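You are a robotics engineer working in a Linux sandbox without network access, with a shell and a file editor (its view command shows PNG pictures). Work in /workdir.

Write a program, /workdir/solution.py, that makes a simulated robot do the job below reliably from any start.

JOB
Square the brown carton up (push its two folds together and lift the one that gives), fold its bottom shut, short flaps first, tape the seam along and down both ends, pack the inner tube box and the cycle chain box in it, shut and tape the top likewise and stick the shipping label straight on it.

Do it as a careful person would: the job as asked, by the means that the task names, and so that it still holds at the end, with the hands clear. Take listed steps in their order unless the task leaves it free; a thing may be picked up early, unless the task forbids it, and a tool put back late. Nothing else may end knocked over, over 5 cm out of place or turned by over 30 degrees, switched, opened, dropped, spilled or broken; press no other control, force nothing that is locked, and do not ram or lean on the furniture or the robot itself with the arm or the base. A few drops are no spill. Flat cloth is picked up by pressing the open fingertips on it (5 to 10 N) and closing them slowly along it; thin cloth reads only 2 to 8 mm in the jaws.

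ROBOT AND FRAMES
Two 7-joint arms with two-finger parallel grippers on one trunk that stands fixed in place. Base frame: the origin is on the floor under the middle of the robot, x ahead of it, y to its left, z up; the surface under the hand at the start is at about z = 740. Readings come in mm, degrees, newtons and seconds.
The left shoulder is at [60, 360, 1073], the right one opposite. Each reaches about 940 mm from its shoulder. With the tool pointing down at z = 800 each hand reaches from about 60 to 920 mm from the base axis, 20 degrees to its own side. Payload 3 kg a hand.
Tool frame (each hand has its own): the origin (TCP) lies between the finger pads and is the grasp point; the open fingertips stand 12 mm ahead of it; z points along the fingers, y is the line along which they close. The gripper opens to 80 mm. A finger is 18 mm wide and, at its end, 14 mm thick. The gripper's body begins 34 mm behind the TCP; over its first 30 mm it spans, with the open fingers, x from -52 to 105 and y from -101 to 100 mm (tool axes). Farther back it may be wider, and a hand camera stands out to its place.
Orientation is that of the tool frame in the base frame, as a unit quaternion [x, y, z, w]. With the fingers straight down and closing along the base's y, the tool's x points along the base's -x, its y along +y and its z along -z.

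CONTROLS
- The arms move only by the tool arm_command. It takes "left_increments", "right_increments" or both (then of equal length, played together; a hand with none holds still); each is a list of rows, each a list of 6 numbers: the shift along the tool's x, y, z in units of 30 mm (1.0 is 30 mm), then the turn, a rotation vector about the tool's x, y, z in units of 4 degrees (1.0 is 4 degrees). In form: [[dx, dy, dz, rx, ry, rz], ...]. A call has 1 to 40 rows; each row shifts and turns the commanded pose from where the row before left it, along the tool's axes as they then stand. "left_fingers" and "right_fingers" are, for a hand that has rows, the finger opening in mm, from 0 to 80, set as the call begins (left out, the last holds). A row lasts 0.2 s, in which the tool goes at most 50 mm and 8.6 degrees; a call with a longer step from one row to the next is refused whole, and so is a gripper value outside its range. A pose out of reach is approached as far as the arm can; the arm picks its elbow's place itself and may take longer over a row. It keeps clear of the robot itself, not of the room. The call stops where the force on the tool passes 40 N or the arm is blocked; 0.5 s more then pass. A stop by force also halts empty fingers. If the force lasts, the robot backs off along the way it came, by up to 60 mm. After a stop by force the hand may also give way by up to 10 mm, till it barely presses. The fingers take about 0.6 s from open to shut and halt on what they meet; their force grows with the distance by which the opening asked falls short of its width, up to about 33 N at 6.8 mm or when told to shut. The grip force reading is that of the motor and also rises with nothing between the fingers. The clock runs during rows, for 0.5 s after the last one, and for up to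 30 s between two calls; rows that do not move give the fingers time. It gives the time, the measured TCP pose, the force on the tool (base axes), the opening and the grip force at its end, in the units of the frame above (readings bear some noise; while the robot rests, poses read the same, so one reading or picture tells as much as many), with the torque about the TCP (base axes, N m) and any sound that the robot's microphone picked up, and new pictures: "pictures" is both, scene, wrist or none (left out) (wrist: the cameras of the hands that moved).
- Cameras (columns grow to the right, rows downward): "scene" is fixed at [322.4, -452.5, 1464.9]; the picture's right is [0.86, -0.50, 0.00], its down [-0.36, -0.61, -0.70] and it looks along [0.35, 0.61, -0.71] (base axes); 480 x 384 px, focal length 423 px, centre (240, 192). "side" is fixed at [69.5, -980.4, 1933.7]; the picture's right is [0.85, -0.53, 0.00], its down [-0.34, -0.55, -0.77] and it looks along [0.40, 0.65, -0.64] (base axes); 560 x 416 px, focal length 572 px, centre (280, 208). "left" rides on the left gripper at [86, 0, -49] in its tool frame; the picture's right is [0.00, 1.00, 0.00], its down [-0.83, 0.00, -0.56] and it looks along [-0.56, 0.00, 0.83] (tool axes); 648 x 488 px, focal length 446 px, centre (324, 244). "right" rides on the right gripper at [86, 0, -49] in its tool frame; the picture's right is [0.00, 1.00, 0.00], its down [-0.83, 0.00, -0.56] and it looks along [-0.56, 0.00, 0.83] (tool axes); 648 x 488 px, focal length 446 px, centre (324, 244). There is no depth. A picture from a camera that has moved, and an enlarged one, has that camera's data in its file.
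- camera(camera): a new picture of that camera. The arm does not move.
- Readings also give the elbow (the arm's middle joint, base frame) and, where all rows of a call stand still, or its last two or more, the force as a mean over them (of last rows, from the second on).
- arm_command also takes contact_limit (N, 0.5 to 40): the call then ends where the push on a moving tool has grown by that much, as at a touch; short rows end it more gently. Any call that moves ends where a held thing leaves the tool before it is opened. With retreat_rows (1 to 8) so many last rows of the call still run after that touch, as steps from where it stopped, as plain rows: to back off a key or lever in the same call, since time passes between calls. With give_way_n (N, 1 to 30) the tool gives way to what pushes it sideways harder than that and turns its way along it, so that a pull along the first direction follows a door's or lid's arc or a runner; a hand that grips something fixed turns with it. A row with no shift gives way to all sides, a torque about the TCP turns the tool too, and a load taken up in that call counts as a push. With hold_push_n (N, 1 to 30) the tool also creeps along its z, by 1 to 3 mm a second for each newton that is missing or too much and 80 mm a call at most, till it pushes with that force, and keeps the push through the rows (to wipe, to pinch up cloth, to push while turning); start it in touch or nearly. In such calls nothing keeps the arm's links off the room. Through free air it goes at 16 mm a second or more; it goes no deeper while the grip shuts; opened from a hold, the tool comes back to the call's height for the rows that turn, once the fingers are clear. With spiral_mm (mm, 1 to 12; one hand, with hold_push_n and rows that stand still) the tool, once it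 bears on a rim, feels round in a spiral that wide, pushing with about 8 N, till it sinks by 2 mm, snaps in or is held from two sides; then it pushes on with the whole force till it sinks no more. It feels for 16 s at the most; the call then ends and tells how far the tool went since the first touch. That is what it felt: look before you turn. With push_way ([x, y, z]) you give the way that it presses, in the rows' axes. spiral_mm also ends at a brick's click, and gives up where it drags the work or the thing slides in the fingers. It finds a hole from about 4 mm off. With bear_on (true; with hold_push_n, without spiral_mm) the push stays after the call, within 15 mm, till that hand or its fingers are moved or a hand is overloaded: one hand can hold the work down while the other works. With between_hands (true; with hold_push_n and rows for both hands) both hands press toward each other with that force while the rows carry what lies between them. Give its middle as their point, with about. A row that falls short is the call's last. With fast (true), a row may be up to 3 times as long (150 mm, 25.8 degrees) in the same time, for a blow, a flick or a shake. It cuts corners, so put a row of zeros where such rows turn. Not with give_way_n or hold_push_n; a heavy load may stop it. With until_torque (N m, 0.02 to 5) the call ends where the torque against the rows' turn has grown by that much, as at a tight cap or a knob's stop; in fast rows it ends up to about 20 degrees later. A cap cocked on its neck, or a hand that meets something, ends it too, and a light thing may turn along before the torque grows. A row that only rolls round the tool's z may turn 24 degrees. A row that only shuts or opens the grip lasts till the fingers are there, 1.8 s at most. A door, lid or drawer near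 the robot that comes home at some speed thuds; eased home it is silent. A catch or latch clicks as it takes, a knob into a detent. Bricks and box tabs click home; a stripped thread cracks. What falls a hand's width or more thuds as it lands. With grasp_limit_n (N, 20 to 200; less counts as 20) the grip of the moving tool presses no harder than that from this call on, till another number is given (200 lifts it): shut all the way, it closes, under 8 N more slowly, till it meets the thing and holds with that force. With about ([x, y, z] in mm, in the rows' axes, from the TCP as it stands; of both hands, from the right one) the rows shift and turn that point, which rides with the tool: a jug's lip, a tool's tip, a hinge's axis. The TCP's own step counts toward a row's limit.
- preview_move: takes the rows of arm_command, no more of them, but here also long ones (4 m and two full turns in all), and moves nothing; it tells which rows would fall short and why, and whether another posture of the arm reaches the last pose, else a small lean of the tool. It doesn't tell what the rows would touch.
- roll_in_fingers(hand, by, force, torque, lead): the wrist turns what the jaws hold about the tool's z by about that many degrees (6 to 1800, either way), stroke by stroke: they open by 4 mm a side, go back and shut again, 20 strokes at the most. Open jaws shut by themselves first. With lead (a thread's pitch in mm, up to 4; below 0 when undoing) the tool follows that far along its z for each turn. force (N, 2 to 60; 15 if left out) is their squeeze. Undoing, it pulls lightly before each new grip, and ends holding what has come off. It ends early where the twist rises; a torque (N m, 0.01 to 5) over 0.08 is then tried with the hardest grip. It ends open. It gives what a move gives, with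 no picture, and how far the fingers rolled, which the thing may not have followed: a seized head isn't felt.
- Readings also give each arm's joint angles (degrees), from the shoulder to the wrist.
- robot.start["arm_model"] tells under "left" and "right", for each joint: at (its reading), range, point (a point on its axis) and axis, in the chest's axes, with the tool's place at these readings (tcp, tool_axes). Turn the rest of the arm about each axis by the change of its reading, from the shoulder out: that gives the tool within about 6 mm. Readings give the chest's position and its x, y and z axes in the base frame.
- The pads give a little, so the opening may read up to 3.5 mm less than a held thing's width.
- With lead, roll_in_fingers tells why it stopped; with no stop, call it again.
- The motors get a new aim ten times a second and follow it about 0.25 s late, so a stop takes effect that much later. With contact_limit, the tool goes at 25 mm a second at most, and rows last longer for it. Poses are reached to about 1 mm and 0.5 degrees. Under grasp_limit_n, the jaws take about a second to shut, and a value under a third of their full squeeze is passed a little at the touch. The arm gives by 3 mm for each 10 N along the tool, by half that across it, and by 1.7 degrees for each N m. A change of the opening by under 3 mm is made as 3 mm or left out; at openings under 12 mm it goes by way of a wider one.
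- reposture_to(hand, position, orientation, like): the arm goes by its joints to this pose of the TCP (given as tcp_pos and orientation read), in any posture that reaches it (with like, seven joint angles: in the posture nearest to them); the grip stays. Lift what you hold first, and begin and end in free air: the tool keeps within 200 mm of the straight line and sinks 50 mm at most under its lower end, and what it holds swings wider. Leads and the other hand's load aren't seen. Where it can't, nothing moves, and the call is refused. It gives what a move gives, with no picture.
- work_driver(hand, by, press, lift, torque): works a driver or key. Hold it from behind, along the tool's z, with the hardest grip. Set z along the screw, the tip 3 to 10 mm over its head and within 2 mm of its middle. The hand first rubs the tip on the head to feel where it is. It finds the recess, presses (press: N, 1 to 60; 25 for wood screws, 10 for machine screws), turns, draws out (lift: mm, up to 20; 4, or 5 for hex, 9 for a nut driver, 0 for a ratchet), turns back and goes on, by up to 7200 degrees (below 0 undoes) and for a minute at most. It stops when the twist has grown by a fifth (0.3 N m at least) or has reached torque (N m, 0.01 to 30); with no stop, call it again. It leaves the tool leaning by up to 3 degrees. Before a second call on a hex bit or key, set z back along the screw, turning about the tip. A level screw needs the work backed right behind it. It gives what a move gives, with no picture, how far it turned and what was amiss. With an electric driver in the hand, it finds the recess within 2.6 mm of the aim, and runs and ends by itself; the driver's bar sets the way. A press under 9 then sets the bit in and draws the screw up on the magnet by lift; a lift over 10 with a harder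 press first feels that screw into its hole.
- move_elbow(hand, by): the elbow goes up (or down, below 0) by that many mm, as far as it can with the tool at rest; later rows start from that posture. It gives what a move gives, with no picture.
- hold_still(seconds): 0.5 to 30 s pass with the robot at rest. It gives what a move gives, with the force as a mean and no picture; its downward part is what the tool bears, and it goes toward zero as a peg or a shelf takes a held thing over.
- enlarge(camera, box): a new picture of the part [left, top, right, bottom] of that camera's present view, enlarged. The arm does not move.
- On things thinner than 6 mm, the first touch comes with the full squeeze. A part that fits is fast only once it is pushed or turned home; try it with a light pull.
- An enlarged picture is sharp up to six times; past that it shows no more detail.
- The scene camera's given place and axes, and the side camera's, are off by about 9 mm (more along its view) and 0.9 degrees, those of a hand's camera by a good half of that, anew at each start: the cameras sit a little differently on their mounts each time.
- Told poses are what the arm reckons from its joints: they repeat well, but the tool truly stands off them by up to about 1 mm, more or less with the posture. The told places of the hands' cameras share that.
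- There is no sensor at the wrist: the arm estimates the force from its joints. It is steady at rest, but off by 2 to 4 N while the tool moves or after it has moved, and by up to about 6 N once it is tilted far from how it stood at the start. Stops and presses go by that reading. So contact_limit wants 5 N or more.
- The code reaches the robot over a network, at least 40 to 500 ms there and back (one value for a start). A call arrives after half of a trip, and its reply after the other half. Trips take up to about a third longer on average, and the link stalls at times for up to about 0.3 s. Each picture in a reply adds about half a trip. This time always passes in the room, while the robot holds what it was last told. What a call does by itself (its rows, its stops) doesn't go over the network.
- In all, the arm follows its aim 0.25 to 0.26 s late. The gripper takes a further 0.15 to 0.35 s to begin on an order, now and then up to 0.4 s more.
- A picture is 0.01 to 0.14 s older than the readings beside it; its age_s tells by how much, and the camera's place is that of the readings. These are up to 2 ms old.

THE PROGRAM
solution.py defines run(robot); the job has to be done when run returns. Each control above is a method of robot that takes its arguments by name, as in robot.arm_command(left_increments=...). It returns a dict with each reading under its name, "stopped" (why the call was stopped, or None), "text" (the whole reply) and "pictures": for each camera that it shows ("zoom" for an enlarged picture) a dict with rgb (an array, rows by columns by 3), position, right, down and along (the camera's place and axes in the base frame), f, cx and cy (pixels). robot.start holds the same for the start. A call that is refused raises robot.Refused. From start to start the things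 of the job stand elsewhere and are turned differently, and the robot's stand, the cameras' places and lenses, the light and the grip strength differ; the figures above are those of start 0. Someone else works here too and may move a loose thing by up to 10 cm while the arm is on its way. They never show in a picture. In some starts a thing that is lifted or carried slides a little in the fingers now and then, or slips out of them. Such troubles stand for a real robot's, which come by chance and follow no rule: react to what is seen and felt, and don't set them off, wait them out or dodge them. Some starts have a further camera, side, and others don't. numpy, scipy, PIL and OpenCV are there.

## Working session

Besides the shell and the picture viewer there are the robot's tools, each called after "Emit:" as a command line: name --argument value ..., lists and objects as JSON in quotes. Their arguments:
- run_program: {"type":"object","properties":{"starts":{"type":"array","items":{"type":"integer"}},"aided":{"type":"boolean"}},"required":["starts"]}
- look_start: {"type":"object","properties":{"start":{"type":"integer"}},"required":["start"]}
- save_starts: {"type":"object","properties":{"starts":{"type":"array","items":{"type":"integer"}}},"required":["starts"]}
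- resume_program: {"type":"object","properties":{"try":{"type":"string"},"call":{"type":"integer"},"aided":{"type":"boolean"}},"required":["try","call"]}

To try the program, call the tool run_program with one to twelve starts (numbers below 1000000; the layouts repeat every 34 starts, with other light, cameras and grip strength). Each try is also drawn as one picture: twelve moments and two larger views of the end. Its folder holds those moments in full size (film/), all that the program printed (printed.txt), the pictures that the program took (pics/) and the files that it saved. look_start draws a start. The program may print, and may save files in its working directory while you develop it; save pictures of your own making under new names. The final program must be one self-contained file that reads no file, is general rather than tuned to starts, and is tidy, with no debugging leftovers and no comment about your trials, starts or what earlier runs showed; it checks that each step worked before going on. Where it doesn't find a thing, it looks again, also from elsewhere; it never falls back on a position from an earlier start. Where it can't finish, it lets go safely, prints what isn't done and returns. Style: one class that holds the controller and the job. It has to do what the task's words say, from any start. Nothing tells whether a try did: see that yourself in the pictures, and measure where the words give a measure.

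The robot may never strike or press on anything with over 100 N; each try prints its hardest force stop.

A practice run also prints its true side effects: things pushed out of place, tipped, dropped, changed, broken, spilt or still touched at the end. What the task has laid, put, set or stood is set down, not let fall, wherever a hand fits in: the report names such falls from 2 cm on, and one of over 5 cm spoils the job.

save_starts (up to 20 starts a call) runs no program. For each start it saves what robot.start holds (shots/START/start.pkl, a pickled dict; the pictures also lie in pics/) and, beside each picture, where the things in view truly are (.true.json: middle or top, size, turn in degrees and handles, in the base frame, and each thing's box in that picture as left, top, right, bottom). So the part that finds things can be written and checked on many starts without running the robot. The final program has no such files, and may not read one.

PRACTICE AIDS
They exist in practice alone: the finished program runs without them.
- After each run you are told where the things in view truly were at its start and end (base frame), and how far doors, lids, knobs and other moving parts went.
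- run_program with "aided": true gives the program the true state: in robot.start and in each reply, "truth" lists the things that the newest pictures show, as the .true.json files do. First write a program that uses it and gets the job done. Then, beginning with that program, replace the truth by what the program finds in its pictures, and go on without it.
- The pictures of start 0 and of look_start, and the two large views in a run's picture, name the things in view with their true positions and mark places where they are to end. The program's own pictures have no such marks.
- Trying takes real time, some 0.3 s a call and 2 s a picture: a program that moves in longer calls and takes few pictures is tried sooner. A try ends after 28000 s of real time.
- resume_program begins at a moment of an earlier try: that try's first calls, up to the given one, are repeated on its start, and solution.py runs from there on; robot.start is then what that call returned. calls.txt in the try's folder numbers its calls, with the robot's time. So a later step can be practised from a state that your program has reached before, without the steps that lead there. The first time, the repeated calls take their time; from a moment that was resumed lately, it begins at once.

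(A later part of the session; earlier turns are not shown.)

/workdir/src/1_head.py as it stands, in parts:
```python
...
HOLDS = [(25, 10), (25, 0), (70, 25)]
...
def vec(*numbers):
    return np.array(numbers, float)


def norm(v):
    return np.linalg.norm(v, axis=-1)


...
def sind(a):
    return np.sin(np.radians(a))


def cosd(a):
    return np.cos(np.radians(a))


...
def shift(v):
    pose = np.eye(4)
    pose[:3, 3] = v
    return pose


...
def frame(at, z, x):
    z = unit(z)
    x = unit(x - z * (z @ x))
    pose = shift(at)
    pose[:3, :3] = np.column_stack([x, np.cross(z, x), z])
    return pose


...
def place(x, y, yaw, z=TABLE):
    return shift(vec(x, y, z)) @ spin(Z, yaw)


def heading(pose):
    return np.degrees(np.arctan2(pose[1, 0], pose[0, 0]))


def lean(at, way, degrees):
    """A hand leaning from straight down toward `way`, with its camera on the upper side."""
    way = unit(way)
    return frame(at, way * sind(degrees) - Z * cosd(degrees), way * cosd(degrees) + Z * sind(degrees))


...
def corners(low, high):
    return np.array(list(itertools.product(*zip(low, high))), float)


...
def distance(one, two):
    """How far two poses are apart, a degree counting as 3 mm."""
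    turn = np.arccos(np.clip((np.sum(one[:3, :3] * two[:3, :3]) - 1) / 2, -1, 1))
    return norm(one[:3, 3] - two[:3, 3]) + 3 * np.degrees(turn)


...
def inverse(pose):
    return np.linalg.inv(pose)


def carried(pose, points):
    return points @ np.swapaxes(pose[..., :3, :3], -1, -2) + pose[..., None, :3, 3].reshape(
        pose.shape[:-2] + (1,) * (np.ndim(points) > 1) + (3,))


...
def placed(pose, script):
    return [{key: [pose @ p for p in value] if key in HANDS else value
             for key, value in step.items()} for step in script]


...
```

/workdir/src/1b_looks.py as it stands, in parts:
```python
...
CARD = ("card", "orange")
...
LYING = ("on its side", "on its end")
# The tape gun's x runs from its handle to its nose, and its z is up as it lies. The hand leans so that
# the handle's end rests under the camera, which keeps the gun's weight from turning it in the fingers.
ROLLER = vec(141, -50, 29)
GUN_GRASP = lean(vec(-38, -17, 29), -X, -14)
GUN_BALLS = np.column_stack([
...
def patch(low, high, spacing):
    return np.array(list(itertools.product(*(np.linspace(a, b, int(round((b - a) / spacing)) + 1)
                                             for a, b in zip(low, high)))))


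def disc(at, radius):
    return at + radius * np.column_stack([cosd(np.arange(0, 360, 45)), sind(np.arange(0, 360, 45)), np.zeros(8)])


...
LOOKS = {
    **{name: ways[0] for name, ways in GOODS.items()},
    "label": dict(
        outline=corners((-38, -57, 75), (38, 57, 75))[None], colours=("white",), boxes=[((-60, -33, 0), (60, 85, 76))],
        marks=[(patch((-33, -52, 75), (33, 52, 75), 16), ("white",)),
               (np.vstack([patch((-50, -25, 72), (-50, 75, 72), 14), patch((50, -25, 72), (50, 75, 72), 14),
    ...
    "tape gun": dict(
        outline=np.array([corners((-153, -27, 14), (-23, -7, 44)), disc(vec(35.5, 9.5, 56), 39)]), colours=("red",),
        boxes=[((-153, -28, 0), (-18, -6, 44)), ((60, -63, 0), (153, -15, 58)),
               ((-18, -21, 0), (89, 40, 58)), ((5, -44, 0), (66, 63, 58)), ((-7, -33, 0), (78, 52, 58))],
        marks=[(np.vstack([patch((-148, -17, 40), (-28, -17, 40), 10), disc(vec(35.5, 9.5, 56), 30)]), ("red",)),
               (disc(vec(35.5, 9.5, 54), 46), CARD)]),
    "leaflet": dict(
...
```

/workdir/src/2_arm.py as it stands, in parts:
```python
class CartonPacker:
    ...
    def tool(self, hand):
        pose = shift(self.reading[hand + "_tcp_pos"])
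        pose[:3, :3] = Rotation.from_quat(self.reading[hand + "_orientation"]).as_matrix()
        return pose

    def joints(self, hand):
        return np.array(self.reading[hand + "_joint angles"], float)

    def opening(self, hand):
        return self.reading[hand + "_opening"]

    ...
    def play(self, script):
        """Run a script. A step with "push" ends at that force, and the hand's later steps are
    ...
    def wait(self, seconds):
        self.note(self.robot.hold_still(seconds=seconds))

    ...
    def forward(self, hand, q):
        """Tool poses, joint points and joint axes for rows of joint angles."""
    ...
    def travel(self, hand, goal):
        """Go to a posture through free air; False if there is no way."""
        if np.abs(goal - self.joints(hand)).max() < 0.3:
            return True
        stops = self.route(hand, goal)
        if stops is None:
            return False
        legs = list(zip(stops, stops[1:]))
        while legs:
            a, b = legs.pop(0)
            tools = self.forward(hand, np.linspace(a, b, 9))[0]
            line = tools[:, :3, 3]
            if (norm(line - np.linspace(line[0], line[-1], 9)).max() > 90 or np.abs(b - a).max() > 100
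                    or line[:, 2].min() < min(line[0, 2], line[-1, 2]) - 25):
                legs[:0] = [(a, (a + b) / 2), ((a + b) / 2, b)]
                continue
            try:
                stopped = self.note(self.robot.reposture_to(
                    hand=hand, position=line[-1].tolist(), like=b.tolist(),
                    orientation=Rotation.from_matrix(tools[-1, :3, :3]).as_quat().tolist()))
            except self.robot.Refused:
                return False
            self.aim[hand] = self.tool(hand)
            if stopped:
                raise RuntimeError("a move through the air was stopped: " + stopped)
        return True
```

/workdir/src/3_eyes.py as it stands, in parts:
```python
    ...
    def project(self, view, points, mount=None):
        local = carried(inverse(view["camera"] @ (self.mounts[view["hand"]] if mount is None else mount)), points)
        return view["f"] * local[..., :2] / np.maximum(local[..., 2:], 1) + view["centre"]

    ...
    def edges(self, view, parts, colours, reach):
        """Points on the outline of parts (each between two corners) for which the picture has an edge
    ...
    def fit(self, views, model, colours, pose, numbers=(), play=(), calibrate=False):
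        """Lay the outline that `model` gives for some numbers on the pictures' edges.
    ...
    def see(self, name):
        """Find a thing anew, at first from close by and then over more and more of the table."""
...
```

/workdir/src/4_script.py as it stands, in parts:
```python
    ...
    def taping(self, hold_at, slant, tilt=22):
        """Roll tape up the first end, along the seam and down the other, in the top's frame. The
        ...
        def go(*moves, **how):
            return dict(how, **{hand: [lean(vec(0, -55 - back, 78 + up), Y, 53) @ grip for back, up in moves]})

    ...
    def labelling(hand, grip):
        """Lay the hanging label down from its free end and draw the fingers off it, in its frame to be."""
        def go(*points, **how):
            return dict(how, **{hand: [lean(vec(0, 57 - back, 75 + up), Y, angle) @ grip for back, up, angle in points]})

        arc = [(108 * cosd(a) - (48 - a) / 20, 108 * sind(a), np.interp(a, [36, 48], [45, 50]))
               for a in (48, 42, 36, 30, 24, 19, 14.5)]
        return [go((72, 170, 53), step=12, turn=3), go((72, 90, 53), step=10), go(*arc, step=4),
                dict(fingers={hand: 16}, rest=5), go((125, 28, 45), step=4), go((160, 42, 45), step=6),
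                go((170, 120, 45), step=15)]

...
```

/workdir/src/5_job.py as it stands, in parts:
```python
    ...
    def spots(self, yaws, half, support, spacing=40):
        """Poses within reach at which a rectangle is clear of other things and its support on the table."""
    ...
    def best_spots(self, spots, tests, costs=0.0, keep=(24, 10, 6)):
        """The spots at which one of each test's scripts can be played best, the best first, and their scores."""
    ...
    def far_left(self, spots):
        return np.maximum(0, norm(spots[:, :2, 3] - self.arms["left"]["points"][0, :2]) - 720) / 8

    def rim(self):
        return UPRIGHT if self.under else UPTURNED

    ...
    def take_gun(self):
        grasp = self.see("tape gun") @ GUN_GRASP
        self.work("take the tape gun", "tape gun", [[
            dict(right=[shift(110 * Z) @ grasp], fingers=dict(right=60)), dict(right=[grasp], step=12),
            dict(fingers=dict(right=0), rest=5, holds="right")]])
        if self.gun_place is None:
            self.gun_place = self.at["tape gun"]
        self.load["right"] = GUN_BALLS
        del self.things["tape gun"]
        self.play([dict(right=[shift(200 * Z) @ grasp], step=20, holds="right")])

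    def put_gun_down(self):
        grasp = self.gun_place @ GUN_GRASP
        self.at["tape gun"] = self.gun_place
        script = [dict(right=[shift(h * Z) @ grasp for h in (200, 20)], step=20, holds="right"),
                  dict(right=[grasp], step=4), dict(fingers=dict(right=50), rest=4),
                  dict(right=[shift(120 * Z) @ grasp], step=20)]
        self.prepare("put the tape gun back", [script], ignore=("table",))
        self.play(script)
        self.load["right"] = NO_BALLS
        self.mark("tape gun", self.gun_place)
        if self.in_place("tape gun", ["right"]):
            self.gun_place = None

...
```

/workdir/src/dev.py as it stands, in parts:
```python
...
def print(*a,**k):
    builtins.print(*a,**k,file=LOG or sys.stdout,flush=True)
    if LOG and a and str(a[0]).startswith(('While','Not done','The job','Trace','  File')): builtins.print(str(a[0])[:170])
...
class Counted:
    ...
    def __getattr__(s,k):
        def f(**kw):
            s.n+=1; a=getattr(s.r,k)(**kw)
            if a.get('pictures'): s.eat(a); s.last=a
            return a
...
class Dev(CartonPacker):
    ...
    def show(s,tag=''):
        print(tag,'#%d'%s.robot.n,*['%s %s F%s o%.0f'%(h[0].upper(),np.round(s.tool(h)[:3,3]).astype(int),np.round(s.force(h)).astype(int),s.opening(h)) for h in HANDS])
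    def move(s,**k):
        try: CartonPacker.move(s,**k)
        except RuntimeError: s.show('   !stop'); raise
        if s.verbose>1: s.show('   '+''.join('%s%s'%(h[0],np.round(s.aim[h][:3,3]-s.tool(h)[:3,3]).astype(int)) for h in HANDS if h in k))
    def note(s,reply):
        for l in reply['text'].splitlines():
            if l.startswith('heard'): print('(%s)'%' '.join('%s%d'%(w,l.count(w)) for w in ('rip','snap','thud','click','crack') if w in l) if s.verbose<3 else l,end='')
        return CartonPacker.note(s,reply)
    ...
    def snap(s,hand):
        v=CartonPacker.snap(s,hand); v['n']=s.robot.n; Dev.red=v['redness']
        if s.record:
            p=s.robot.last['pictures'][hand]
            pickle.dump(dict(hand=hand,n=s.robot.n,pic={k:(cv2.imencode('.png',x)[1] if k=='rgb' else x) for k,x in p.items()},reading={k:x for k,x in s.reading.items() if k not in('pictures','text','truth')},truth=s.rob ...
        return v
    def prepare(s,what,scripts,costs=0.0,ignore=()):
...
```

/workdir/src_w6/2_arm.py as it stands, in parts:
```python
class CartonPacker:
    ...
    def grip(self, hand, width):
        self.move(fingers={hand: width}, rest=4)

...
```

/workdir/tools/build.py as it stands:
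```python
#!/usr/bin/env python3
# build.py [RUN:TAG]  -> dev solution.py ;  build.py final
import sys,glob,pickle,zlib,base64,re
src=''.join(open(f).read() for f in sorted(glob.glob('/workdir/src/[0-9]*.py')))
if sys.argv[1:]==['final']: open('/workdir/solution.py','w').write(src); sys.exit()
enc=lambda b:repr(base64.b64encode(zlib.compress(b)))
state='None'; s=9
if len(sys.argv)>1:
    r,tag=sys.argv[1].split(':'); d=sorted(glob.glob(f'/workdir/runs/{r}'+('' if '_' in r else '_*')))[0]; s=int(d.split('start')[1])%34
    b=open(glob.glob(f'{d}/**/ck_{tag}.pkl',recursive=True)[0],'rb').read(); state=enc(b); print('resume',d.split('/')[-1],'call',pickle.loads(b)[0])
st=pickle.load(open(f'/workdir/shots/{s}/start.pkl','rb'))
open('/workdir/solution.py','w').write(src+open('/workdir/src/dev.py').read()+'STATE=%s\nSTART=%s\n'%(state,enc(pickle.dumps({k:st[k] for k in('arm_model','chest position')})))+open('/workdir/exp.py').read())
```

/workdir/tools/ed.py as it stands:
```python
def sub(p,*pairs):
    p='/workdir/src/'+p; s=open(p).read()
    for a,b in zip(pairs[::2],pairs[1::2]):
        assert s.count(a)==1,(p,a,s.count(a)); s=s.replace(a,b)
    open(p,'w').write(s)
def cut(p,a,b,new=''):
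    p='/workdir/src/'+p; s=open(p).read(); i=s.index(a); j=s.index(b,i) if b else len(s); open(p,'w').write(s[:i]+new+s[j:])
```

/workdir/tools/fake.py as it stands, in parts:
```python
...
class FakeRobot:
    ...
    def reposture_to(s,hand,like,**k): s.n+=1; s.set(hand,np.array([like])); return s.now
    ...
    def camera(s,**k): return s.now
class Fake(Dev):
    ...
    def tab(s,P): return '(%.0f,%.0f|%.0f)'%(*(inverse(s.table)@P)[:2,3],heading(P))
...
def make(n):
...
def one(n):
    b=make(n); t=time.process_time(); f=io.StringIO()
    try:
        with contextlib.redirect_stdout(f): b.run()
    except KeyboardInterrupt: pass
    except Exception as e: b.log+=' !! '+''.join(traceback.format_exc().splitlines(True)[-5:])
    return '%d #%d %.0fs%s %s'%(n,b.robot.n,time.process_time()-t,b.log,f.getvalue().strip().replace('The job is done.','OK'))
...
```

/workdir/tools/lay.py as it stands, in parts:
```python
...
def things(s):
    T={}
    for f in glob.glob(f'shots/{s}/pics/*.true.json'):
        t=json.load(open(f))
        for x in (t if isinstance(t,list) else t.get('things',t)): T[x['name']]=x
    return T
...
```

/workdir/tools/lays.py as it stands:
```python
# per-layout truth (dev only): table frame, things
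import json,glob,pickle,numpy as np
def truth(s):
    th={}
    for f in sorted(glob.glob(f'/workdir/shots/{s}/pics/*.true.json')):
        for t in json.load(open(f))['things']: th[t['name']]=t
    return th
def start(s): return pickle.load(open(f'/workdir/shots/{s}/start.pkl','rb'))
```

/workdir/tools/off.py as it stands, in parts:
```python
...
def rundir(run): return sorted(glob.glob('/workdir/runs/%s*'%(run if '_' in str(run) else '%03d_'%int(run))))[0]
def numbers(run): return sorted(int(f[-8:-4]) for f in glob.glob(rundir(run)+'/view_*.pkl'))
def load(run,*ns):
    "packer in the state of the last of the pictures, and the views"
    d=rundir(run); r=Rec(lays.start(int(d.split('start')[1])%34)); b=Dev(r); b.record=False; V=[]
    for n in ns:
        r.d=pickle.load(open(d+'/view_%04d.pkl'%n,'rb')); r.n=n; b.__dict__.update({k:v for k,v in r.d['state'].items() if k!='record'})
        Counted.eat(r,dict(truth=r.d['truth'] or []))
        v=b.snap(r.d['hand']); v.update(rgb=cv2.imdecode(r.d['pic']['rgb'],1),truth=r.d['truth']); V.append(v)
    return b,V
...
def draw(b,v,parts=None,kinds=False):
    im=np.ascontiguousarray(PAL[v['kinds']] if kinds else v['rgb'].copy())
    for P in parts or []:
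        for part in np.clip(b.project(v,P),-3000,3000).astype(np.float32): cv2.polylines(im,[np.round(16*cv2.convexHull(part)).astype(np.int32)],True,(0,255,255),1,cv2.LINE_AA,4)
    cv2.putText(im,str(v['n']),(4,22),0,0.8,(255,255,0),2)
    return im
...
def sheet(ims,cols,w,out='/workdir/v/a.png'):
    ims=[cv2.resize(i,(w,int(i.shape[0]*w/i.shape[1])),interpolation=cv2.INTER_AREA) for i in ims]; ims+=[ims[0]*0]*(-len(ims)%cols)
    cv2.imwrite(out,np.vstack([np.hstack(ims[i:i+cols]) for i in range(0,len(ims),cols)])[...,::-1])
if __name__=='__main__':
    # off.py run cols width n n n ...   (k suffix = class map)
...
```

```bash
cd /workdir && cat > /tmp/t7.py <<'EOF'
import sys
src=open('/workdir/tools/fake.py').read().split("def one(n)")[0]; exec(src)
def test(n):
    global GUN_GRASP, GUN_BALLS
    o='%d'%n
    for pre in (0,14):
        GUN_GRASP = lean(vec(-38, -17, 29), -X, -pre)
        GUN_BALLS = np.column_stack([carried(inverse(GUN_GRASP), np.array([[-140, -17, 29], [-90, -17, 29], [35, 10, 29], [135, -40, 29]])),[20, 20, 58, 32]])
        for st in (33,23):
            o+=' | p%d s%d'%(pre,st)
            for under in (0,90):
                b=make(n); b.strength=st; b.under=under; del b.things['tape gun']
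                raised = shift((b.rim() + 6) * Z); spots = b.spots((55, 70, 85, 100, 115), (90, 125), (85, 120)); b.load['right']=GUN_BALLS
                sp,sc=b.best_spots(spots, [lambda spot: [[step for step in placed(spot @ raised, b.taping(*HOLDS[0])) if "left" not in step]],
                  lambda spot: [placed(spot @ raised, b.taping(*hold)) for hold in HOLDS]], b.far_left(spots), keep=(40, 10))
                o+=' %.0f%s'%(sc[0],b.tab(sp[0]))
    return o
from multiprocessing import Pool
for r in Pool(2).imap(test,[24,29,14,12,0,9]): builtins.print(r,flush=True)
EOF
time python3 /tmp/t7.py
```

```text
24 | p0 s33 6(161,-441|85) 1(169,-470|85) | p0 s23 3(169,-413|85) -1(161,-441|85) | p14 s33 -5(169,-470|85) -9(161,-498|85) | p14 s23 -99(135,-413|115) -15(161,-498|85)
29 | p0 s33 5(161,-484|85) 7(161,-484|85) | p0 s23 2(161,-484|85) 4(161,-484|85) | p14 s33 -4(168,-569|85) 1(168,-569|85) | p14 s23 -99(135,-399|115) -15(161,-597|85)
14 | p0 s33 5(159,-371|70) 6(161,-484|85) | p0 s23 3(159,-371|70) 4(159,-371|70) | p14 s33 -10(169,-568|85) -1(169,-568|85) | p14 s23 -99(135,-399|115) -15(161,-597|85)
12 | p0 s33 5(159,-371|70) 7(161,-484|85) | p0 s23 3(159,-371|70) 4(161,-484|85) | p14 s33 -16(169,-568|85) -7(169,-568|85) | p14 s23 -99(135,-399|115) -15(161,-597|85)
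0 | p0 s33 16(141,-465|85) 10(141,-505|85) | p0 s23 14(145,-465|85) 10(141,-505|85) | p14 s33 8(141,-505|85) 7(145,-505|85) | p14 s23 3(145,-545|85) 3(145,-545|85)
9 | p0 s33 15(195,-515|85) 10(141,-515|85) | p0 s23 14(195,-515|85) 10(141,-515|85) | p14 s33 8(195,-595|85) 7(195,-555|85) | p14 s23 3(195,-595|85) 3(195,-555|85)
real	1m4.798s
user	2m3.273s
sys	0m0.413s
```

```bash
cd /workdir && sed -i 's/^GUN_GRASP = lean(vec(-38, -17, 29), -X, -14)/GUN_GRASP = lean(vec(-38, -17, 29), -X, 0)/' src/1b_looks.py && cat > exp.py <<'EOF'
LOUD=True
def main(b):
    np.set_printoptions(precision=2); b.verbose=0; b.record=False
    def gun():
        b.robot.camera(camera='right'); t=b.robot.truth['red tape gun']; return t
    def where(): return carried(inverse(b.tool('right')),np.array(gun()['centre']))
    b.see('tape gun'); t=b.robot.truth['red tape gun']; G=place(*t['centre'][:2],t['yaw'])
    b.prepare('take',[[dict(right=[shift(h*Z)@G@GUN_GRASP for h in (110,0,150)],fingers=dict(right=60))]],0,('tape gun',))
    for x,z,pre in ((-38,29,0),(-32,29,0),(-32,33,0),(-32,25,0),(-33,31,10),(-28.5,31,0)):
        t=gun(); G=place(*t['centre'][:2],t['yaw']); g=G@lean(vec(x,-17,z),-X,pre); up=lambda h:[shift(h*Z)@g]
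        b.move(right=up(70),fingers=dict(right=50)); b.move(right=up(0),step=8); r0=b.reading; b.move(fingers=dict(right=0),rest=5); w0=where()
        b.move(right=up(10),step=2); b.move(right=up(40),step=5); r=b.reading
        o='x%d z%d p%d o%.1f F%s T%s:'%(x,z,pre,b.opening('right'),np.subtract(r['right_contact_force'],r0['right_contact_force'])[2:],g[:3,1]@np.subtract(r['right_ft_torque'],r0['right_ft_torque']))
        o+=' %.1f'%(where()-w0)[2]; b.wait(15); o+=' w%.1f'%(where()-w0)[2]
        for st in (10,20,30,45):
            b.move(right=up(40+2*st)+up(40)+up(40+2*st)+up(40),step=st+.01); d=(where()-w0)[2]; o+=' s%d:%.1f'%(st,d)
            if d>8: break
        print(o); b.move(right=up(0),step=4); b.move(fingers=dict(right=50),rest=4); b.move(right=up(70),step=15)
EOF
python3 tools/build.py 076_start29:242
```

```text
resume 076_start29 call 242
```

```bash
cd /workdir && awk '$4=="camera"{print $1}' runs/076_start29/calls.txt | head -32 | tr '\n' ' '; ls runs/076_start29/view_* | sed 's/.*view_0*//;s/.pkl//' | head -28 | tr '\n' ' '
```

```text
5 8 11 14 17 20 25 27 33 35 45 47 57 59 64 66 78 80 85 87 96 98 106 118 120 126 128 142 144 151 163 165 85 87 96 98 106 118 120 126 128 142 144 151 163 165 169 171 181 183 189 191 218 220 226 228 240 242 251 254 
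```

```bash
cd /workdir && awk '$4=="camera"{print $1}' runs/076_start29/calls.txt | sed -n 33,56p | tr '\n' ' '
```

```text
169 171 181 183 189 191 218 220 226 228 240 242 245 248 255 261 263 266 269 275 287 322 326 328 
```

Emit:
resume_program --try "076_start29" --call 242 --aided true

```text
start 29: the program ran to its end; ended at 682 s after 72 calls; force stops 0; side effects: none; picture: runs/077_start29/film.png
truly, at the start (base frame, mm): inner tube box middle [734.0, -48.0, 764.0], turned 123.0 degrees; brown carton inside top [597.0, -268.0, 818.0], turned -105.0 degrees; cycle chain box middle [819.0, 34.0, 756.0], turned -7.0 degrees; shipping label middle [826.0, -128.0, 815.0], turned -130.0 degrees; brown carton back bottom flap middle [515.0, -401.0, 751.0], turned to 0.0 degrees (shut 90.0, open 0.0); brown carton front bottom flap middle [554.0, -256.0, 742.0], turned to 0.0 degrees (shut 90.0, open 0.0); brown carton back wall middle [596.0, -423.0, 751.0], turned to 178.0 degrees (shut 90.0, open 0.0); brown carton left bottom flap middle [567.0, -223.0, 748.0], turned to 0.0 degrees (shut 90.0, open 0.0); red tape gun middle [438.0, -555.0, 769.0], turned -40.0 degrees; brown carton left wall middle [644.0, -244.0, 748.0], turned to 2.0 degrees (shut 90.0, open 0.0); brown carton back top flap middle [677.0, -445.0, 751.0], turned to 0.0 degrees (shut 90.0, open 0.0); brown carton front top flap middle [716.0, -300.0, 742.0], turned to 0.0 degrees (shut 90.0, open 0.0); brown carton left top flap middle [721.0, -265.0, 748.0], turned to 0.0 degrees (shut 90.0, open 0.0); hub cone middle [299.0, -674.0, 747.0], turned -135.0 degrees
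truly, at the end (base frame, mm): brown carton middle [593.0, -237.0, 861.0], turned 178.0 degrees; inner tube box middle [734.0, -48.0, 764.0], turned 123.0 degrees; brown carton inside top [590.0, -313.0, 901.0], turned 178.0 degrees; cycle chain box middle [819.0, 34.0, 756.0], turned -7.0 degrees; shipping label middle [826.0, -128.0, 815.0], turned -130.0 degrees; red tape gun middle [363.0, -553.0, 769.0], turned -18.0 degrees; hub cone middle [299.0, -674.0, 747.0], turned -135.0 degrees; brown carton back wall middle [580.0, -390.0, 861.0], turned to 92.6 degrees (shut 90.0, open 0.0); brown carton back top flap middle [580.0, -389.0, 778.0], turned to 1.0 degrees (shut 90.0, open 0.0); brown carton right wall middle [475.0, -309.0, 861.0], turned to 87.4 degrees (shut 90.0, open 0.0); brown carton right top flap middle [475.0, -308.0, 782.0], turned to 0.0 degrees (shut 90.0, open 0.0); brown carton right bottom flap middle [513.0, -312.0, 904.0], turned to 88.8 degrees (shut 90.0, open 0.0); sliding clutch middle [221.0, -730.0, 749.0], turned -110.0 degrees; ball ring middle [296.0, -783.0, 750.0], turned -135.0 degrees; brown carton back bottom flap middle [581.0, -360.0, 930.0], turned to 52.3 degrees (shut 90.0, open 0.0); planet pinion middle [151.0, -681.0, 745.0], turned -135.0 degrees
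truly, parts that move: brown carton back bottom flap turns from 90 (shut) to 0 (open) degrees: 0 at the start, -2 to 90.3 on the way, 52.3 at the end; brown carton front bottom flap turns from 90 (shut) to 0 (open) degrees: 0 at the start, -0.4 to 90.3 on the way, 53.1 at the end; brown carton back wall turns from 90 (shut) to 0 (open) degrees: 178 at the start, 45 to 178 on the way, 92.6 at the end; brown carton left bottom flap turns from 90 (shut) to 0 (open) degrees: 0 at the start, 0 to 116.2 on the way, 88.8 at the end; brown carton left wall turns from 90 (shut) to 0 (open) degrees: 2 at the start, 2 to 135 on the way, 87.4 at the end; brown carton back top flap turns from 90 (shut) to 0 (open) degrees: 0 at the start, -0.2 to 2.2 on the way, 1 at the end; brown carton front top flap turns from 90 (shut) to 0 (open) degrees: 0 at the start, -0.1 to 1.8 on the way, 1.6 at the end; brown carton left top flap turns from 90 (shut) to 0 (open) degrees: 0 at the start, 0 to 0 on the way, -0 at the end
<tape  [-0.38 -3.66] -0.4>x-38 z29 p0 o21.8 F[-3.9] T0.6285140815746985: -0.3 w-0.3 s10:-0.3 s20:0.3 s30:10.5
x-32 z29 p0 o21.8 F[-3.6] T0.367966367122353: -0.2 w-0.2 s10:-0.2 s20:0.0 s30:0.0 s45:8.8
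   !stop #313 L [ 456  -92 1168] F[ 0  2 -3] o44 R [ 404 -547  821] F[ 1  1 -2] o0
  File "solution.py", line 1926, in main
    b.move(right=up(40+2*st)+up(40)+up(40+2*st)+up(40),step=st+.01); d=(where()-w0)[2]; o+=' s%d:%.1f'%(st,d)
    ~~~~~~^^^^^^^^^^^^^^^^^^^^^^^^^^^^^^^^^^^^^^^^^^^^^^^^^^^^^^^^^
  File "solution.py", line 1811, in move
    try: CartonPacker.move(s,**k)
         ~~~~~~~~~~~~~~~~~^^^^^^^
  File "solution.py", line 385, in move
    raise RuntimeError("a move fell short: %s" % (stopped or "out of reach"))
RuntimeError: a move fell short: stopped in row 5 (right hand): the held thing left the tool; the commanded pose is now the measured one

 #313 L [ 456  -92 1168] F[ 0  2 -3] o44 R [ 404 -547  821] F[ 1  1 -2] o0
 about the tool's z of: [90.0, -270.0]
chest position: [0.3, -0.1, 1073.0]
chest axes: [[1.0, 0.0001, -0.0001], [-0.0001, 1.0, 0.0001], [0.0001, -0.0001, 1.0]]
stops so far: 1, the hardest at 50 N
stopped in row 5 (right hand): the held thing left the tool; the commanded pose is now the measured one
```

```bash
cd /workdir && cat > exp.py <<'EOF'
LOUD=True
def main(b):
    np.set_printoptions(precision=2); b.verbose=0; b.record=False
    def rep(q):
        T=b.forward('right',q[None])[0][0]; t0=b.reading['clock']; p=b.tool('right')[:3,3]
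        b.note(b.robot.reposture_to(hand='right',position=T[:3,3].tolist(),like=q.tolist(),orientation=Rotation.from_matrix(T[:3,:3]).as_quat().tolist()))
        b.aim['right']=b.tool('right'); return b.reading['clock']-t0,norm(b.tool('right')[:3,3]-p)
    b.wait(.5); t0=b.reading['clock']; b.wait(.5); print('base',b.reading['clock']-t0-.5)
    for j in (0,3,6):
        o='q%d'%(j+1)
        for d in (2,5,10,20,40):
            q=b.joints('right'); q0=q.copy(); s=-1 if j==3 or j==0 else -np.sign(q[6]+45)
            if j==3 and d>20: continue
            q[j]+=s*d; t,m=rep(q); o+=' %d: %.2fs %.0fmm;'%(d,t,m); rep(q0)
        print(o)
EOF
python3 tools/build.py 076_start29:242
```

```text
resume 076_start29 call 242
```

Emit:
resume_program --try "076_start29" --call 242

```text
start 29: the program ran to its end; ended at 594 s after 30 calls; force stops 0; side effects: none; picture: runs/078_start29/film.png
truly, at the start (base frame, mm): inner tube box middle [734.0, -48.0, 764.0], turned 123.0 degrees; brown carton inside top [597.0, -268.0, 818.0], turned -105.0 degrees; cycle chain box middle [819.0, 34.0, 756.0], turned -7.0 degrees; shipping label middle [826.0, -128.0, 815.0], turned -130.0 degrees; brown carton back bottom flap middle [515.0, -401.0, 751.0], turned to 0.0 degrees (shut 90.0, open 0.0); brown carton front bottom flap middle [554.0, -256.0, 742.0], turned to 0.0 degrees (shut 90.0, open 0.0); brown carton back wall middle [596.0, -423.0, 751.0], turned to 178.0 degrees (shut 90.0, open 0.0); brown carton left bottom flap middle [567.0, -223.0, 748.0], turned to 0.0 degrees (shut 90.0, open 0.0); red tape gun middle [438.0, -555.0, 769.0], turned -40.0 degrees; brown carton left wall middle [644.0, -244.0, 748.0], turned to 2.0 degrees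 (shut 90.0, open 0.0); brown carton back top flap middle [677.0, -445.0, 751.0], turned to 0.0 degrees (shut 90.0, open 0.0); brown carton front top flap middle [716.0, -300.0, 742.0], turned to 0.0 degrees (shut 90.0, open 0.0); brown carton left top flap middle [721.0, -265.0, 748.0], turned to 0.0 degrees (shut 90.0, open 0.0); hub cone middle [299.0, -674.0, 747.0], turned -135.0 degrees
truly, at the end (base frame, mm): brown carton middle [593.0, -237.0, 861.0], turned 178.0 degrees; inner tube box middle [734.0, -48.0, 764.0], turned 123.0 degrees; brown carton inside top [590.0, -313.0, 901.0], turned 178.0 degrees; cycle chain box middle [819.0, 34.0, 756.0], turned -7.0 degrees; shipping label middle [826.0, -128.0, 815.0], turned -130.0 degrees; brown carton front bottom flap middle [592.0, -267.0, 930.0], turned to 53.1 degrees (shut 90.0, open 0.0); brown carton back bottom flap middle [581.0, -360.0, 930.0], turned to 52.3 degrees (shut 90.0, open 0.0); brown carton left bottom flap middle [660.0, -315.0, 904.0], turned to 88.8 degrees (shut 90.0, open 0.0); brown carton right bottom flap middle [513.0, -312.0, 904.0], turned to 88.8 degrees (shut 90.0, open 0.0); brown carton left wall middle [698.0, -318.0, 861.0], turned to 87.4 degrees (shut 90.0, open 0.0); brown carton right wall middle [475.0, -309.0, 861.0], turned to 87.4 degrees (shut 90.0, open 0.0); brown carton back wall middle [580.0, -390.0, 861.0], turned to 92.6 degrees (shut 90.0, open 0.0); brown carton front top flap middle [593.0, -238.0, 778.0], turned to 1.6 degrees (shut 90.0, open 0.0); brown carton right top flap middle [475.0, -308.0, 782.0], turned to 0.0 degrees (shut 90.0, open 0.0)
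truly, parts that move: brown carton back bottom flap turns from 90 (shut) to 0 (open) degrees: 0 at the start, 0 to 52.3 on the way, 52.3 at the end; brown carton front bottom flap turns from 90 (shut) to 0 (open) degrees: 0 at the start, 0 to 53.1 on the way, 53.1 at the end; brown carton back wall turns from 90 (shut) to 0 (open) degrees: 178 at the start, 92.6 to 178 on the way, 92.6 at the end; brown carton left bottom flap turns from 90 (shut) to 0 (open) degrees: 0 at the start, 0 to 88.8 on the way, 88.8 at the end; brown carton left wall turns from 90 (shut) to 0 (open) degrees: 2 at the start, 2 to 87.4 on the way, 87.4 at the end; brown carton back top flap turns from 90 (shut) to 0 (open) degrees: 0 at the start, 0 to 0 on the way, 0 at the end; brown carton front top flap turns from 90 (shut) to 0 (open) degrees: 0 at the start, 0 to 1.6 on the way, 1.6 at the end; brown carton left top flap turns from 90 (shut) to 0 (open) degrees: 0 at the start, 0 to 0 on the way, -0 at the end
base 0.6000000000000227
q1 2: 0.80s 23mm; 5: 1.00s 60mm; 10: 1.80s 115mm; 20: 1.30s 233mm; 40: 1.90s 459mm;
q4 2: 0.80s 16mm; 5: 0.90s 42mm; 10: 1.20s 82mm; 20: 2.10s 161mm;
q7 2: 0.80s 0mm; 5: 0.90s 0mm; 10: 1.10s 1mm; 20: 1.20s 1mm; 40: 1.70s 1mm;
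```

```bash
cd /workdir && cat > /tmp/t8.py <<'EOF'
exec(open('/workdir/tools/off.py').read().split("if __name__")[0])
from scipy.optimize import least_squares
def arc(at,r,a,b):
    t=np.linspace(a,b,8); return at+r*np.column_stack([cosd(t),sind(t),np.zeros(8)])
def model(x0,x1,y0,y1,z0,z1,hx,hy,hz,r): return np.array([corners((x0,y0,z0),(x1,y1,z1)),arc(vec(hx,hy,hz),r,0,180),arc(vec(hx,hy,hz),r,180,360)])
data=[]
for run in ('076_start29','069_start14','069_start5','067_start0','067_start9'):
    for n in numbers(run):
        d=pickle.load(open(rundir(run)+'/view_%04d.pkl'%n,'rb')); t=[t for t in d['truth'] or [] if 'gun' in t['name']]
        if n>40 and t and not len(d['state']['load']['right']) and 'tape gun' in d['state']['things']:
            c=np.array(t[0]['centre']); cam=frame(d['pic']['position'],d['pic']['along'],d['pic']['right']); l=carried(inverse(cam),c)
            if l[2]<400 and abs(l[0]/l[2])<.3 and abs(l[1]/l[2])<.3:
                b,V=load(run,n); data.append((b,V[0],place(*c[:2],t[0]['yaw']),run,n))
print(len(data))
x=vec(-153,-23,-27,-7,14,44,35.5,9.5,56,39); x0=x.copy()
for reach in (10,6,4):
    F=[b.edges(v,carried(T,model(*x)),('red',),reach)[0] for b,v,T,_,_ in data]
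    def res(x):
        o=[]
        for (b,v,T,_,_),(one,two,share,out,seen) in zip(data,F):
            P=carried(T,model(*x)).reshape(-1,3); o.append(np.sum((b.project(v,P[one]+share*(P[two]-P[one]))-seen)*out,1))
        return np.r_[np.concatenate(o),(x-x0)*.3]
    x=least_squares(res,x,loss='soft_l1').x; print(x,np.median(np.abs(res(x))))
pickle.dump(x,open('/tmp/gun.pkl','wb'))
for name,M in (('old',LOOKS['tape gun']['outline']),('new',model(*x))):
    E=[]
    for (b,v,T,r,n),(b2,v2,T2,r2,n2) in zip(data,data[1:]):
        if r==r2 and n2-n<6 and distance(T,T2)<2:
            p,_,sh=b2.fit([v,v2],lambda:M,('red',),T@place(3,-3,2,0)); D=inverse(T)@p; E.append([*D[:2,3],heading(D),sh*10])
    print(name,len(E),np.mean(E,0),np.std(E,0),np.abs(E).max(0))
ims=[draw(b,v,[carried(T,model(*x))]) for b,v,T,_,_ in data[::len(data)//4][:4]]
sheet(ims,2,640)
EOF
python3 /tmp/t8.py
```

```text
89
{63/66}{84/88}{106/135}{61/65}{75/81}{103/131}{122/134}{96/97}{78/80}{120/136}{96/97}{95/96}{115/131}{119/136}{96/97}{89/92}{118/136}{123/134}{95/96}{90/94}{121/135}{122/134}{63/65}{92/92}{122/126}{126/129}{63/65}{95/95}{124/128}{125/128}{87/87}{93/95}{124/127}{125/129}{92/92}{95/95}{124/128}{126/129}{78/78}{96/97}{124/127}{126/129}{83/89}{91/92}{109/138}{112/135}{70/74}{69/74}{107/135}{110/137}{70/74}{94/96}{120/137}{121/135}{70/74}{89/92}{116/136}{114/135}{81/85}{92/96}{116/138}{115/135}{92/94}{89/90}{92/119}{93/121}{96/97}{93/93}{94/121}{99/124}{94/94}{95/99}{115/142}{119/149}{87/87}{87/89}{114/142}{122/147}{88/90}{90/91}{119/141}{70/74}{94/98}{117/135}{128/147}{95/97}{94/99}{116/144}{129/148}[-153.   -23.   -28.3   -7.3   15.1   39.2   36.2    9.5   51.6   38. ] 1.952098174777587
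[-153.3  -24.3  -28.4   -7.3   15.1   38.8   35.9    9.5   51.    37.9] 1.910048154031883
[-153.4  -24.6  -28.3   -7.3   14.8   38.8   35.8    9.6   50.9   37.9] 1.8432628626231944
old 37 [-1.4 -0.7  0.2  7.1] [3.4 1.5 0.6 0.8] [6.3 4.6 2.  8.8]
new 37 [ 0.8 -0.  -0.1  8.3] [2.1 0.9 0.7 1.2] [10.9  2.4  3.2  9.8]
```

View /workdir/v/a.png

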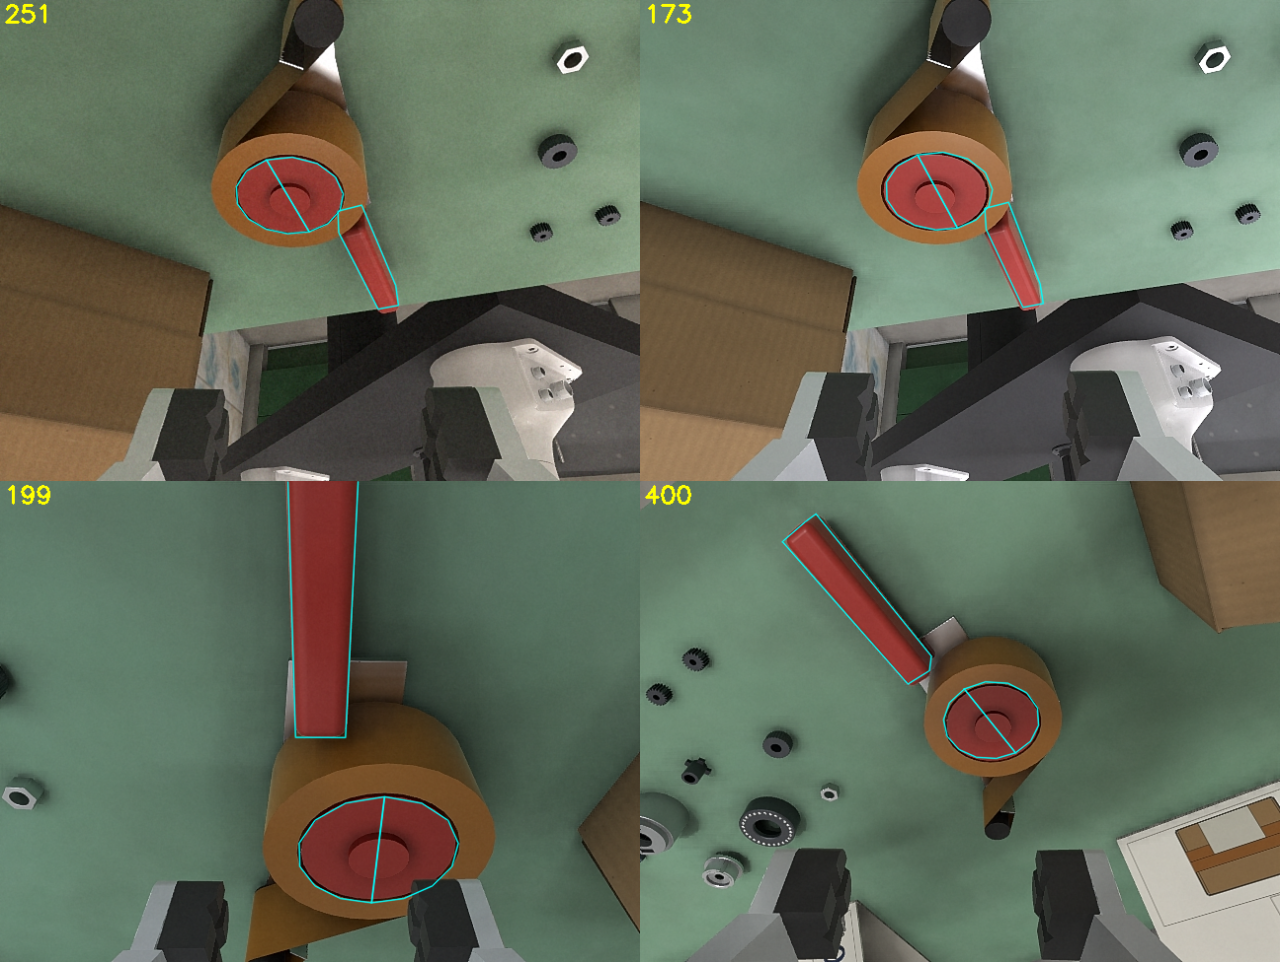

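```bash
cd /workdir && cat > /tmp/e6.py <<'EOF'
import sys; sys.path.insert(0,'/workdir/tools')
from ed import *
cut('1b_looks.py',"# The tape gun's x runs",'GUN_BALLS =','''# The tape gun's x runs from its handle to its nose, and its z is up as it lies.
ROLLER = vec(141, -50, 29)
GUN_GRASP = lean(vec(-34, -17.5, 29), -X, 0)
''')
sub('1b_looks.py','''def disc(at, radius):
    return at + radius * np.column_stack([cosd(np.arange(0, 360, 45)), sind(np.arange(0, 360, 45)), np.zeros(8)])
''','''def arc(at, radius, first=0, last=315):
    angles = np.linspace(first, last, 8)
    return at + radius * np.column_stack([cosd(angles), sind(angles), np.zeros(8)])
''','''        outline=np.array([corners((-153, -27, 14), (-23, -7, 44)), disc(vec(35.5, 9.5, 56), 39)]), colours=("red",),
''','''        outline=np.array([corners((-153.5, -28, 15), (-24.5, -7.5, 39)), arc(HUB, 38, 0, 180), arc(HUB, 38, 180, 360)]),
        colours=("red",),
''','''patch((-148, -17, 40), (-28, -17, 40), 10), disc(vec(35.5, 9.5, 56), 30)]), ("red",)),
               (disc(vec(35.5, 9.5, 54), 46), CARD)]),''','''patch((-148, -17, 38), (-28, -17, 38), 10), arc(HUB, 30)]), ("red",)),
               (arc(HUB + 3 * Z, 46), CARD)]),''','ROLLER = vec(141, -50, 29)','ROLLER, HUB = vec(141, -50, 29), vec(36, 9.5, 51)')
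sub('4_script.py','''        arc = [(108''','''        swing = [(108''','''               for a in (48, 42''','''                 for a in (48, 42''','go(*arc, step=4)','go(*swing, step=4)')
sub('2_arm.py','''        legs = list(zip(stops, stops[1:]))
''','''        legs = list(zip(stops, stops[1:]))
        # Long legs are run fast, which would turn the gun in a weak grip.
        longest = 50 if self.load[hand] is GUN_BALLS and self.strength < 31 else np.inf
''','''                    or line[:, 2].min() < min(line[0, 2], line[-1, 2]) - 25):''',
'''                    or line[:, 2].min() < min(line[0, 2], line[-1, 2]) - 25 or norm(line[-1] - line[0]) > longest):''')
sub('5_job.py','self.play([dict(right=[shift(200 * Z) @ grasp], step=20, holds="right")])','self.play([dict(right=[shift(200 * Z) @ grasp], step=15, holds="right")])',
'for h in (200, 20)], step=20, holds="right")','for h in (200, 20)], step=15, holds="right")')
sub('dev.py','''        except RuntimeError: s.show('   !stop'); raise''','''        except RuntimeError: s.show('   !stop'); print([l[:160] for l in s.reading['text'].splitlines() if 'reach' in l],s.joints('left'),s.joints('right')); raise''',
'''            pickle.dump(dict(hand=hand,n=''','''            if s.load['right'] is GUN_BALLS and s.robot.truth.get('red tape gun',{}).get('n')==s.robot.n: print('(gun %s)'%(carried(inverse(s.tool('right')@inverse(GUN_GRASP)),np.array(s.robot.truth['red tape gun']['centre']))-29*Z),end='')
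            pickle.dump(dict(hand=hand,n=''',
'''            s.n+=1; a=getattr(s.r,k)(**kw)
''','''            a=getattr(s.r,k)(**kw); s.n+=1
''')
EOF
python3 /tmp/e6.py; grep -n "disc(" src/*.py; printf 'def main(b):\n    b.looks["tape gun"]=LOOKS["tape gun"]; b.run()\n' > exp.py; python3 tools/build.py 076_start29:242
```

```text
resume 076_start29 call 242
```

Emit:
resume_program --try "076_start29" --call 242 --aided true

```text
start 29: the program ran to its end; ended at 2078 s after 909 calls; force stops 0; side effects: none; picture: runs/079_start29/film.png
truly, at the start (base frame, mm): inner tube box middle [734.0, -48.0, 764.0], turned 123.0 degrees; brown carton inside top [597.0, -268.0, 818.0], turned -105.0 degrees; cycle chain box middle [819.0, 34.0, 756.0], turned -7.0 degrees; shipping label middle [826.0, -128.0, 815.0], turned -130.0 degrees; brown carton back bottom flap middle [515.0, -401.0, 751.0], turned to 0.0 degrees (shut 90.0, open 0.0); brown carton front bottom flap middle [554.0, -256.0, 742.0], turned to 0.0 degrees (shut 90.0, open 0.0); brown carton back wall middle [596.0, -423.0, 751.0], turned to 178.0 degrees (shut 90.0, open 0.0); brown carton left bottom flap middle [567.0, -223.0, 748.0], turned to 0.0 degrees (shut 90.0, open 0.0); red tape gun middle [438.0, -555.0, 769.0], turned -40.0 degrees; brown carton left wall middle [644.0, -244.0, 748.0], turned to 2.0 degrees (shut 90.0, open 0.0); brown carton back top flap middle [677.0, -445.0, 751.0], turned to 0.0 degrees (shut 90.0, open 0.0); brown carton front top flap middle [716.0, -300.0, 742.0], turned to 0.0 degrees (shut 90.0, open 0.0); brown carton left top flap middle [721.0, -265.0, 748.0], turned to 0.0 degrees (shut 90.0, open 0.0); hub cone middle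 [299.0, -674.0, 747.0], turned -135.0 degrees
truly, at the end (base frame, mm): brown carton middle [543.0, -432.0, 787.0], turned 174.0 degrees; inner tube box middle [579.0, -359.0, 771.0], turned -97.0 degrees; cycle chain box middle [509.0, -351.0, 763.0], turned 84.0 degrees; shipping label middle [549.0, -391.0, 835.0], turned 83.0 degrees; brown carton right top flap middle [475.0, -345.0, 829.0], turned to 89.9 degrees (shut 90.0, open 0.0); brown carton back top flap middle [549.0, -316.0, 833.0], turned to 90.3 degrees (shut 90.0, open 0.0); brown carton front top flap middle [547.0, -394.0, 833.0], turned to 90.3 degrees (shut 90.0, open 0.0); brown carton back wall middle [553.0, -278.0, 787.0], turned to 92.4 degrees (shut 90.0, open 0.0); brown carton right wall middle [437.0, -343.0, 787.0], turned to 87.6 degrees (shut 90.0, open 0.0); brown carton left top flap middle [621.0, -364.0, 829.0], turned to 89.9 degrees (shut 90.0, open 0.0); brown carton right bottom flap middle [475.0, -345.0, 745.0], turned to 89.7 degrees (shut 90.0, open 0.0); brown carton back bottom flap middle [549.0, -316.0, 742.0], turned to 90.0 degrees (shut 90.0, open 0.0); brown carton left wall middle [659.0, -367.0, 787.0], turned to 87.6 degrees (shut 90.0, open 0.0); brown carton front bottom flap middle [547.0, -394.0, 742.0], turned to 90.0 degrees (shut 90.0, open 0.0); brown carton left bottom flap middle [621.0, -364.0, 745.0], turned to 89.7 degrees (shut 90.0, open 0.0); red tape gun middle [451.0, -562.0, 769.0], turned -40.0 degrees
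truly, parts that move: brown carton back bottom flap turns from 90 (shut) to 0 (open) degrees: 0 at the start, 0 to 90.3 on the way, 90 at the end; brown carton front bottom flap turns from 90 (shut) to 0 (open) degrees: 0 at the start, 0 to 90.3 on the way, 90 at the end; brown carton back wall turns from 90 (shut) to 0 (open) degrees: 178 at the start, 92.4 to 178 on the way, 92.4 at the end; brown carton left bottom flap turns from 90 (shut) to 0 (open) degrees: 0 at the start, 0 to 90 on the way, 89.7 at the end; brown carton left wall turns from 90 (shut) to 0 (open) degrees: 2 at the start, 2 to 87.6 on the way, 87.6 at the end; brown carton back top flap turns from 90 (shut) to 0 (open) degrees: 0 at the start, -1.8 to 90.3 on the way, 90.3 at the end; brown carton front top flap turns from 90 (shut) to 0 (open) degrees: 0 at the start, -2.3 to 90.3 on the way, 90.3 at the end; brown carton left top flap turns from 90 (shut) to 0 (open) degrees: 0 at the start, 0 to 114.5 on the way, 89.9 at the end
While inspecting the bottom's tape, a stretch of the seam or of an end is bare; looking again.
While inspecting the bottom's tape, a stretch of the seam or of an end is bare; looking again.
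While inspecting the bottom's tape, a stretch of the seam or of an end is bare; looking again.
While taking the label, a move fell short: stopped in row 7 (right hand): the held thing left the tool; the commanded pose is now the measured one; looking again.
The job is done.
```

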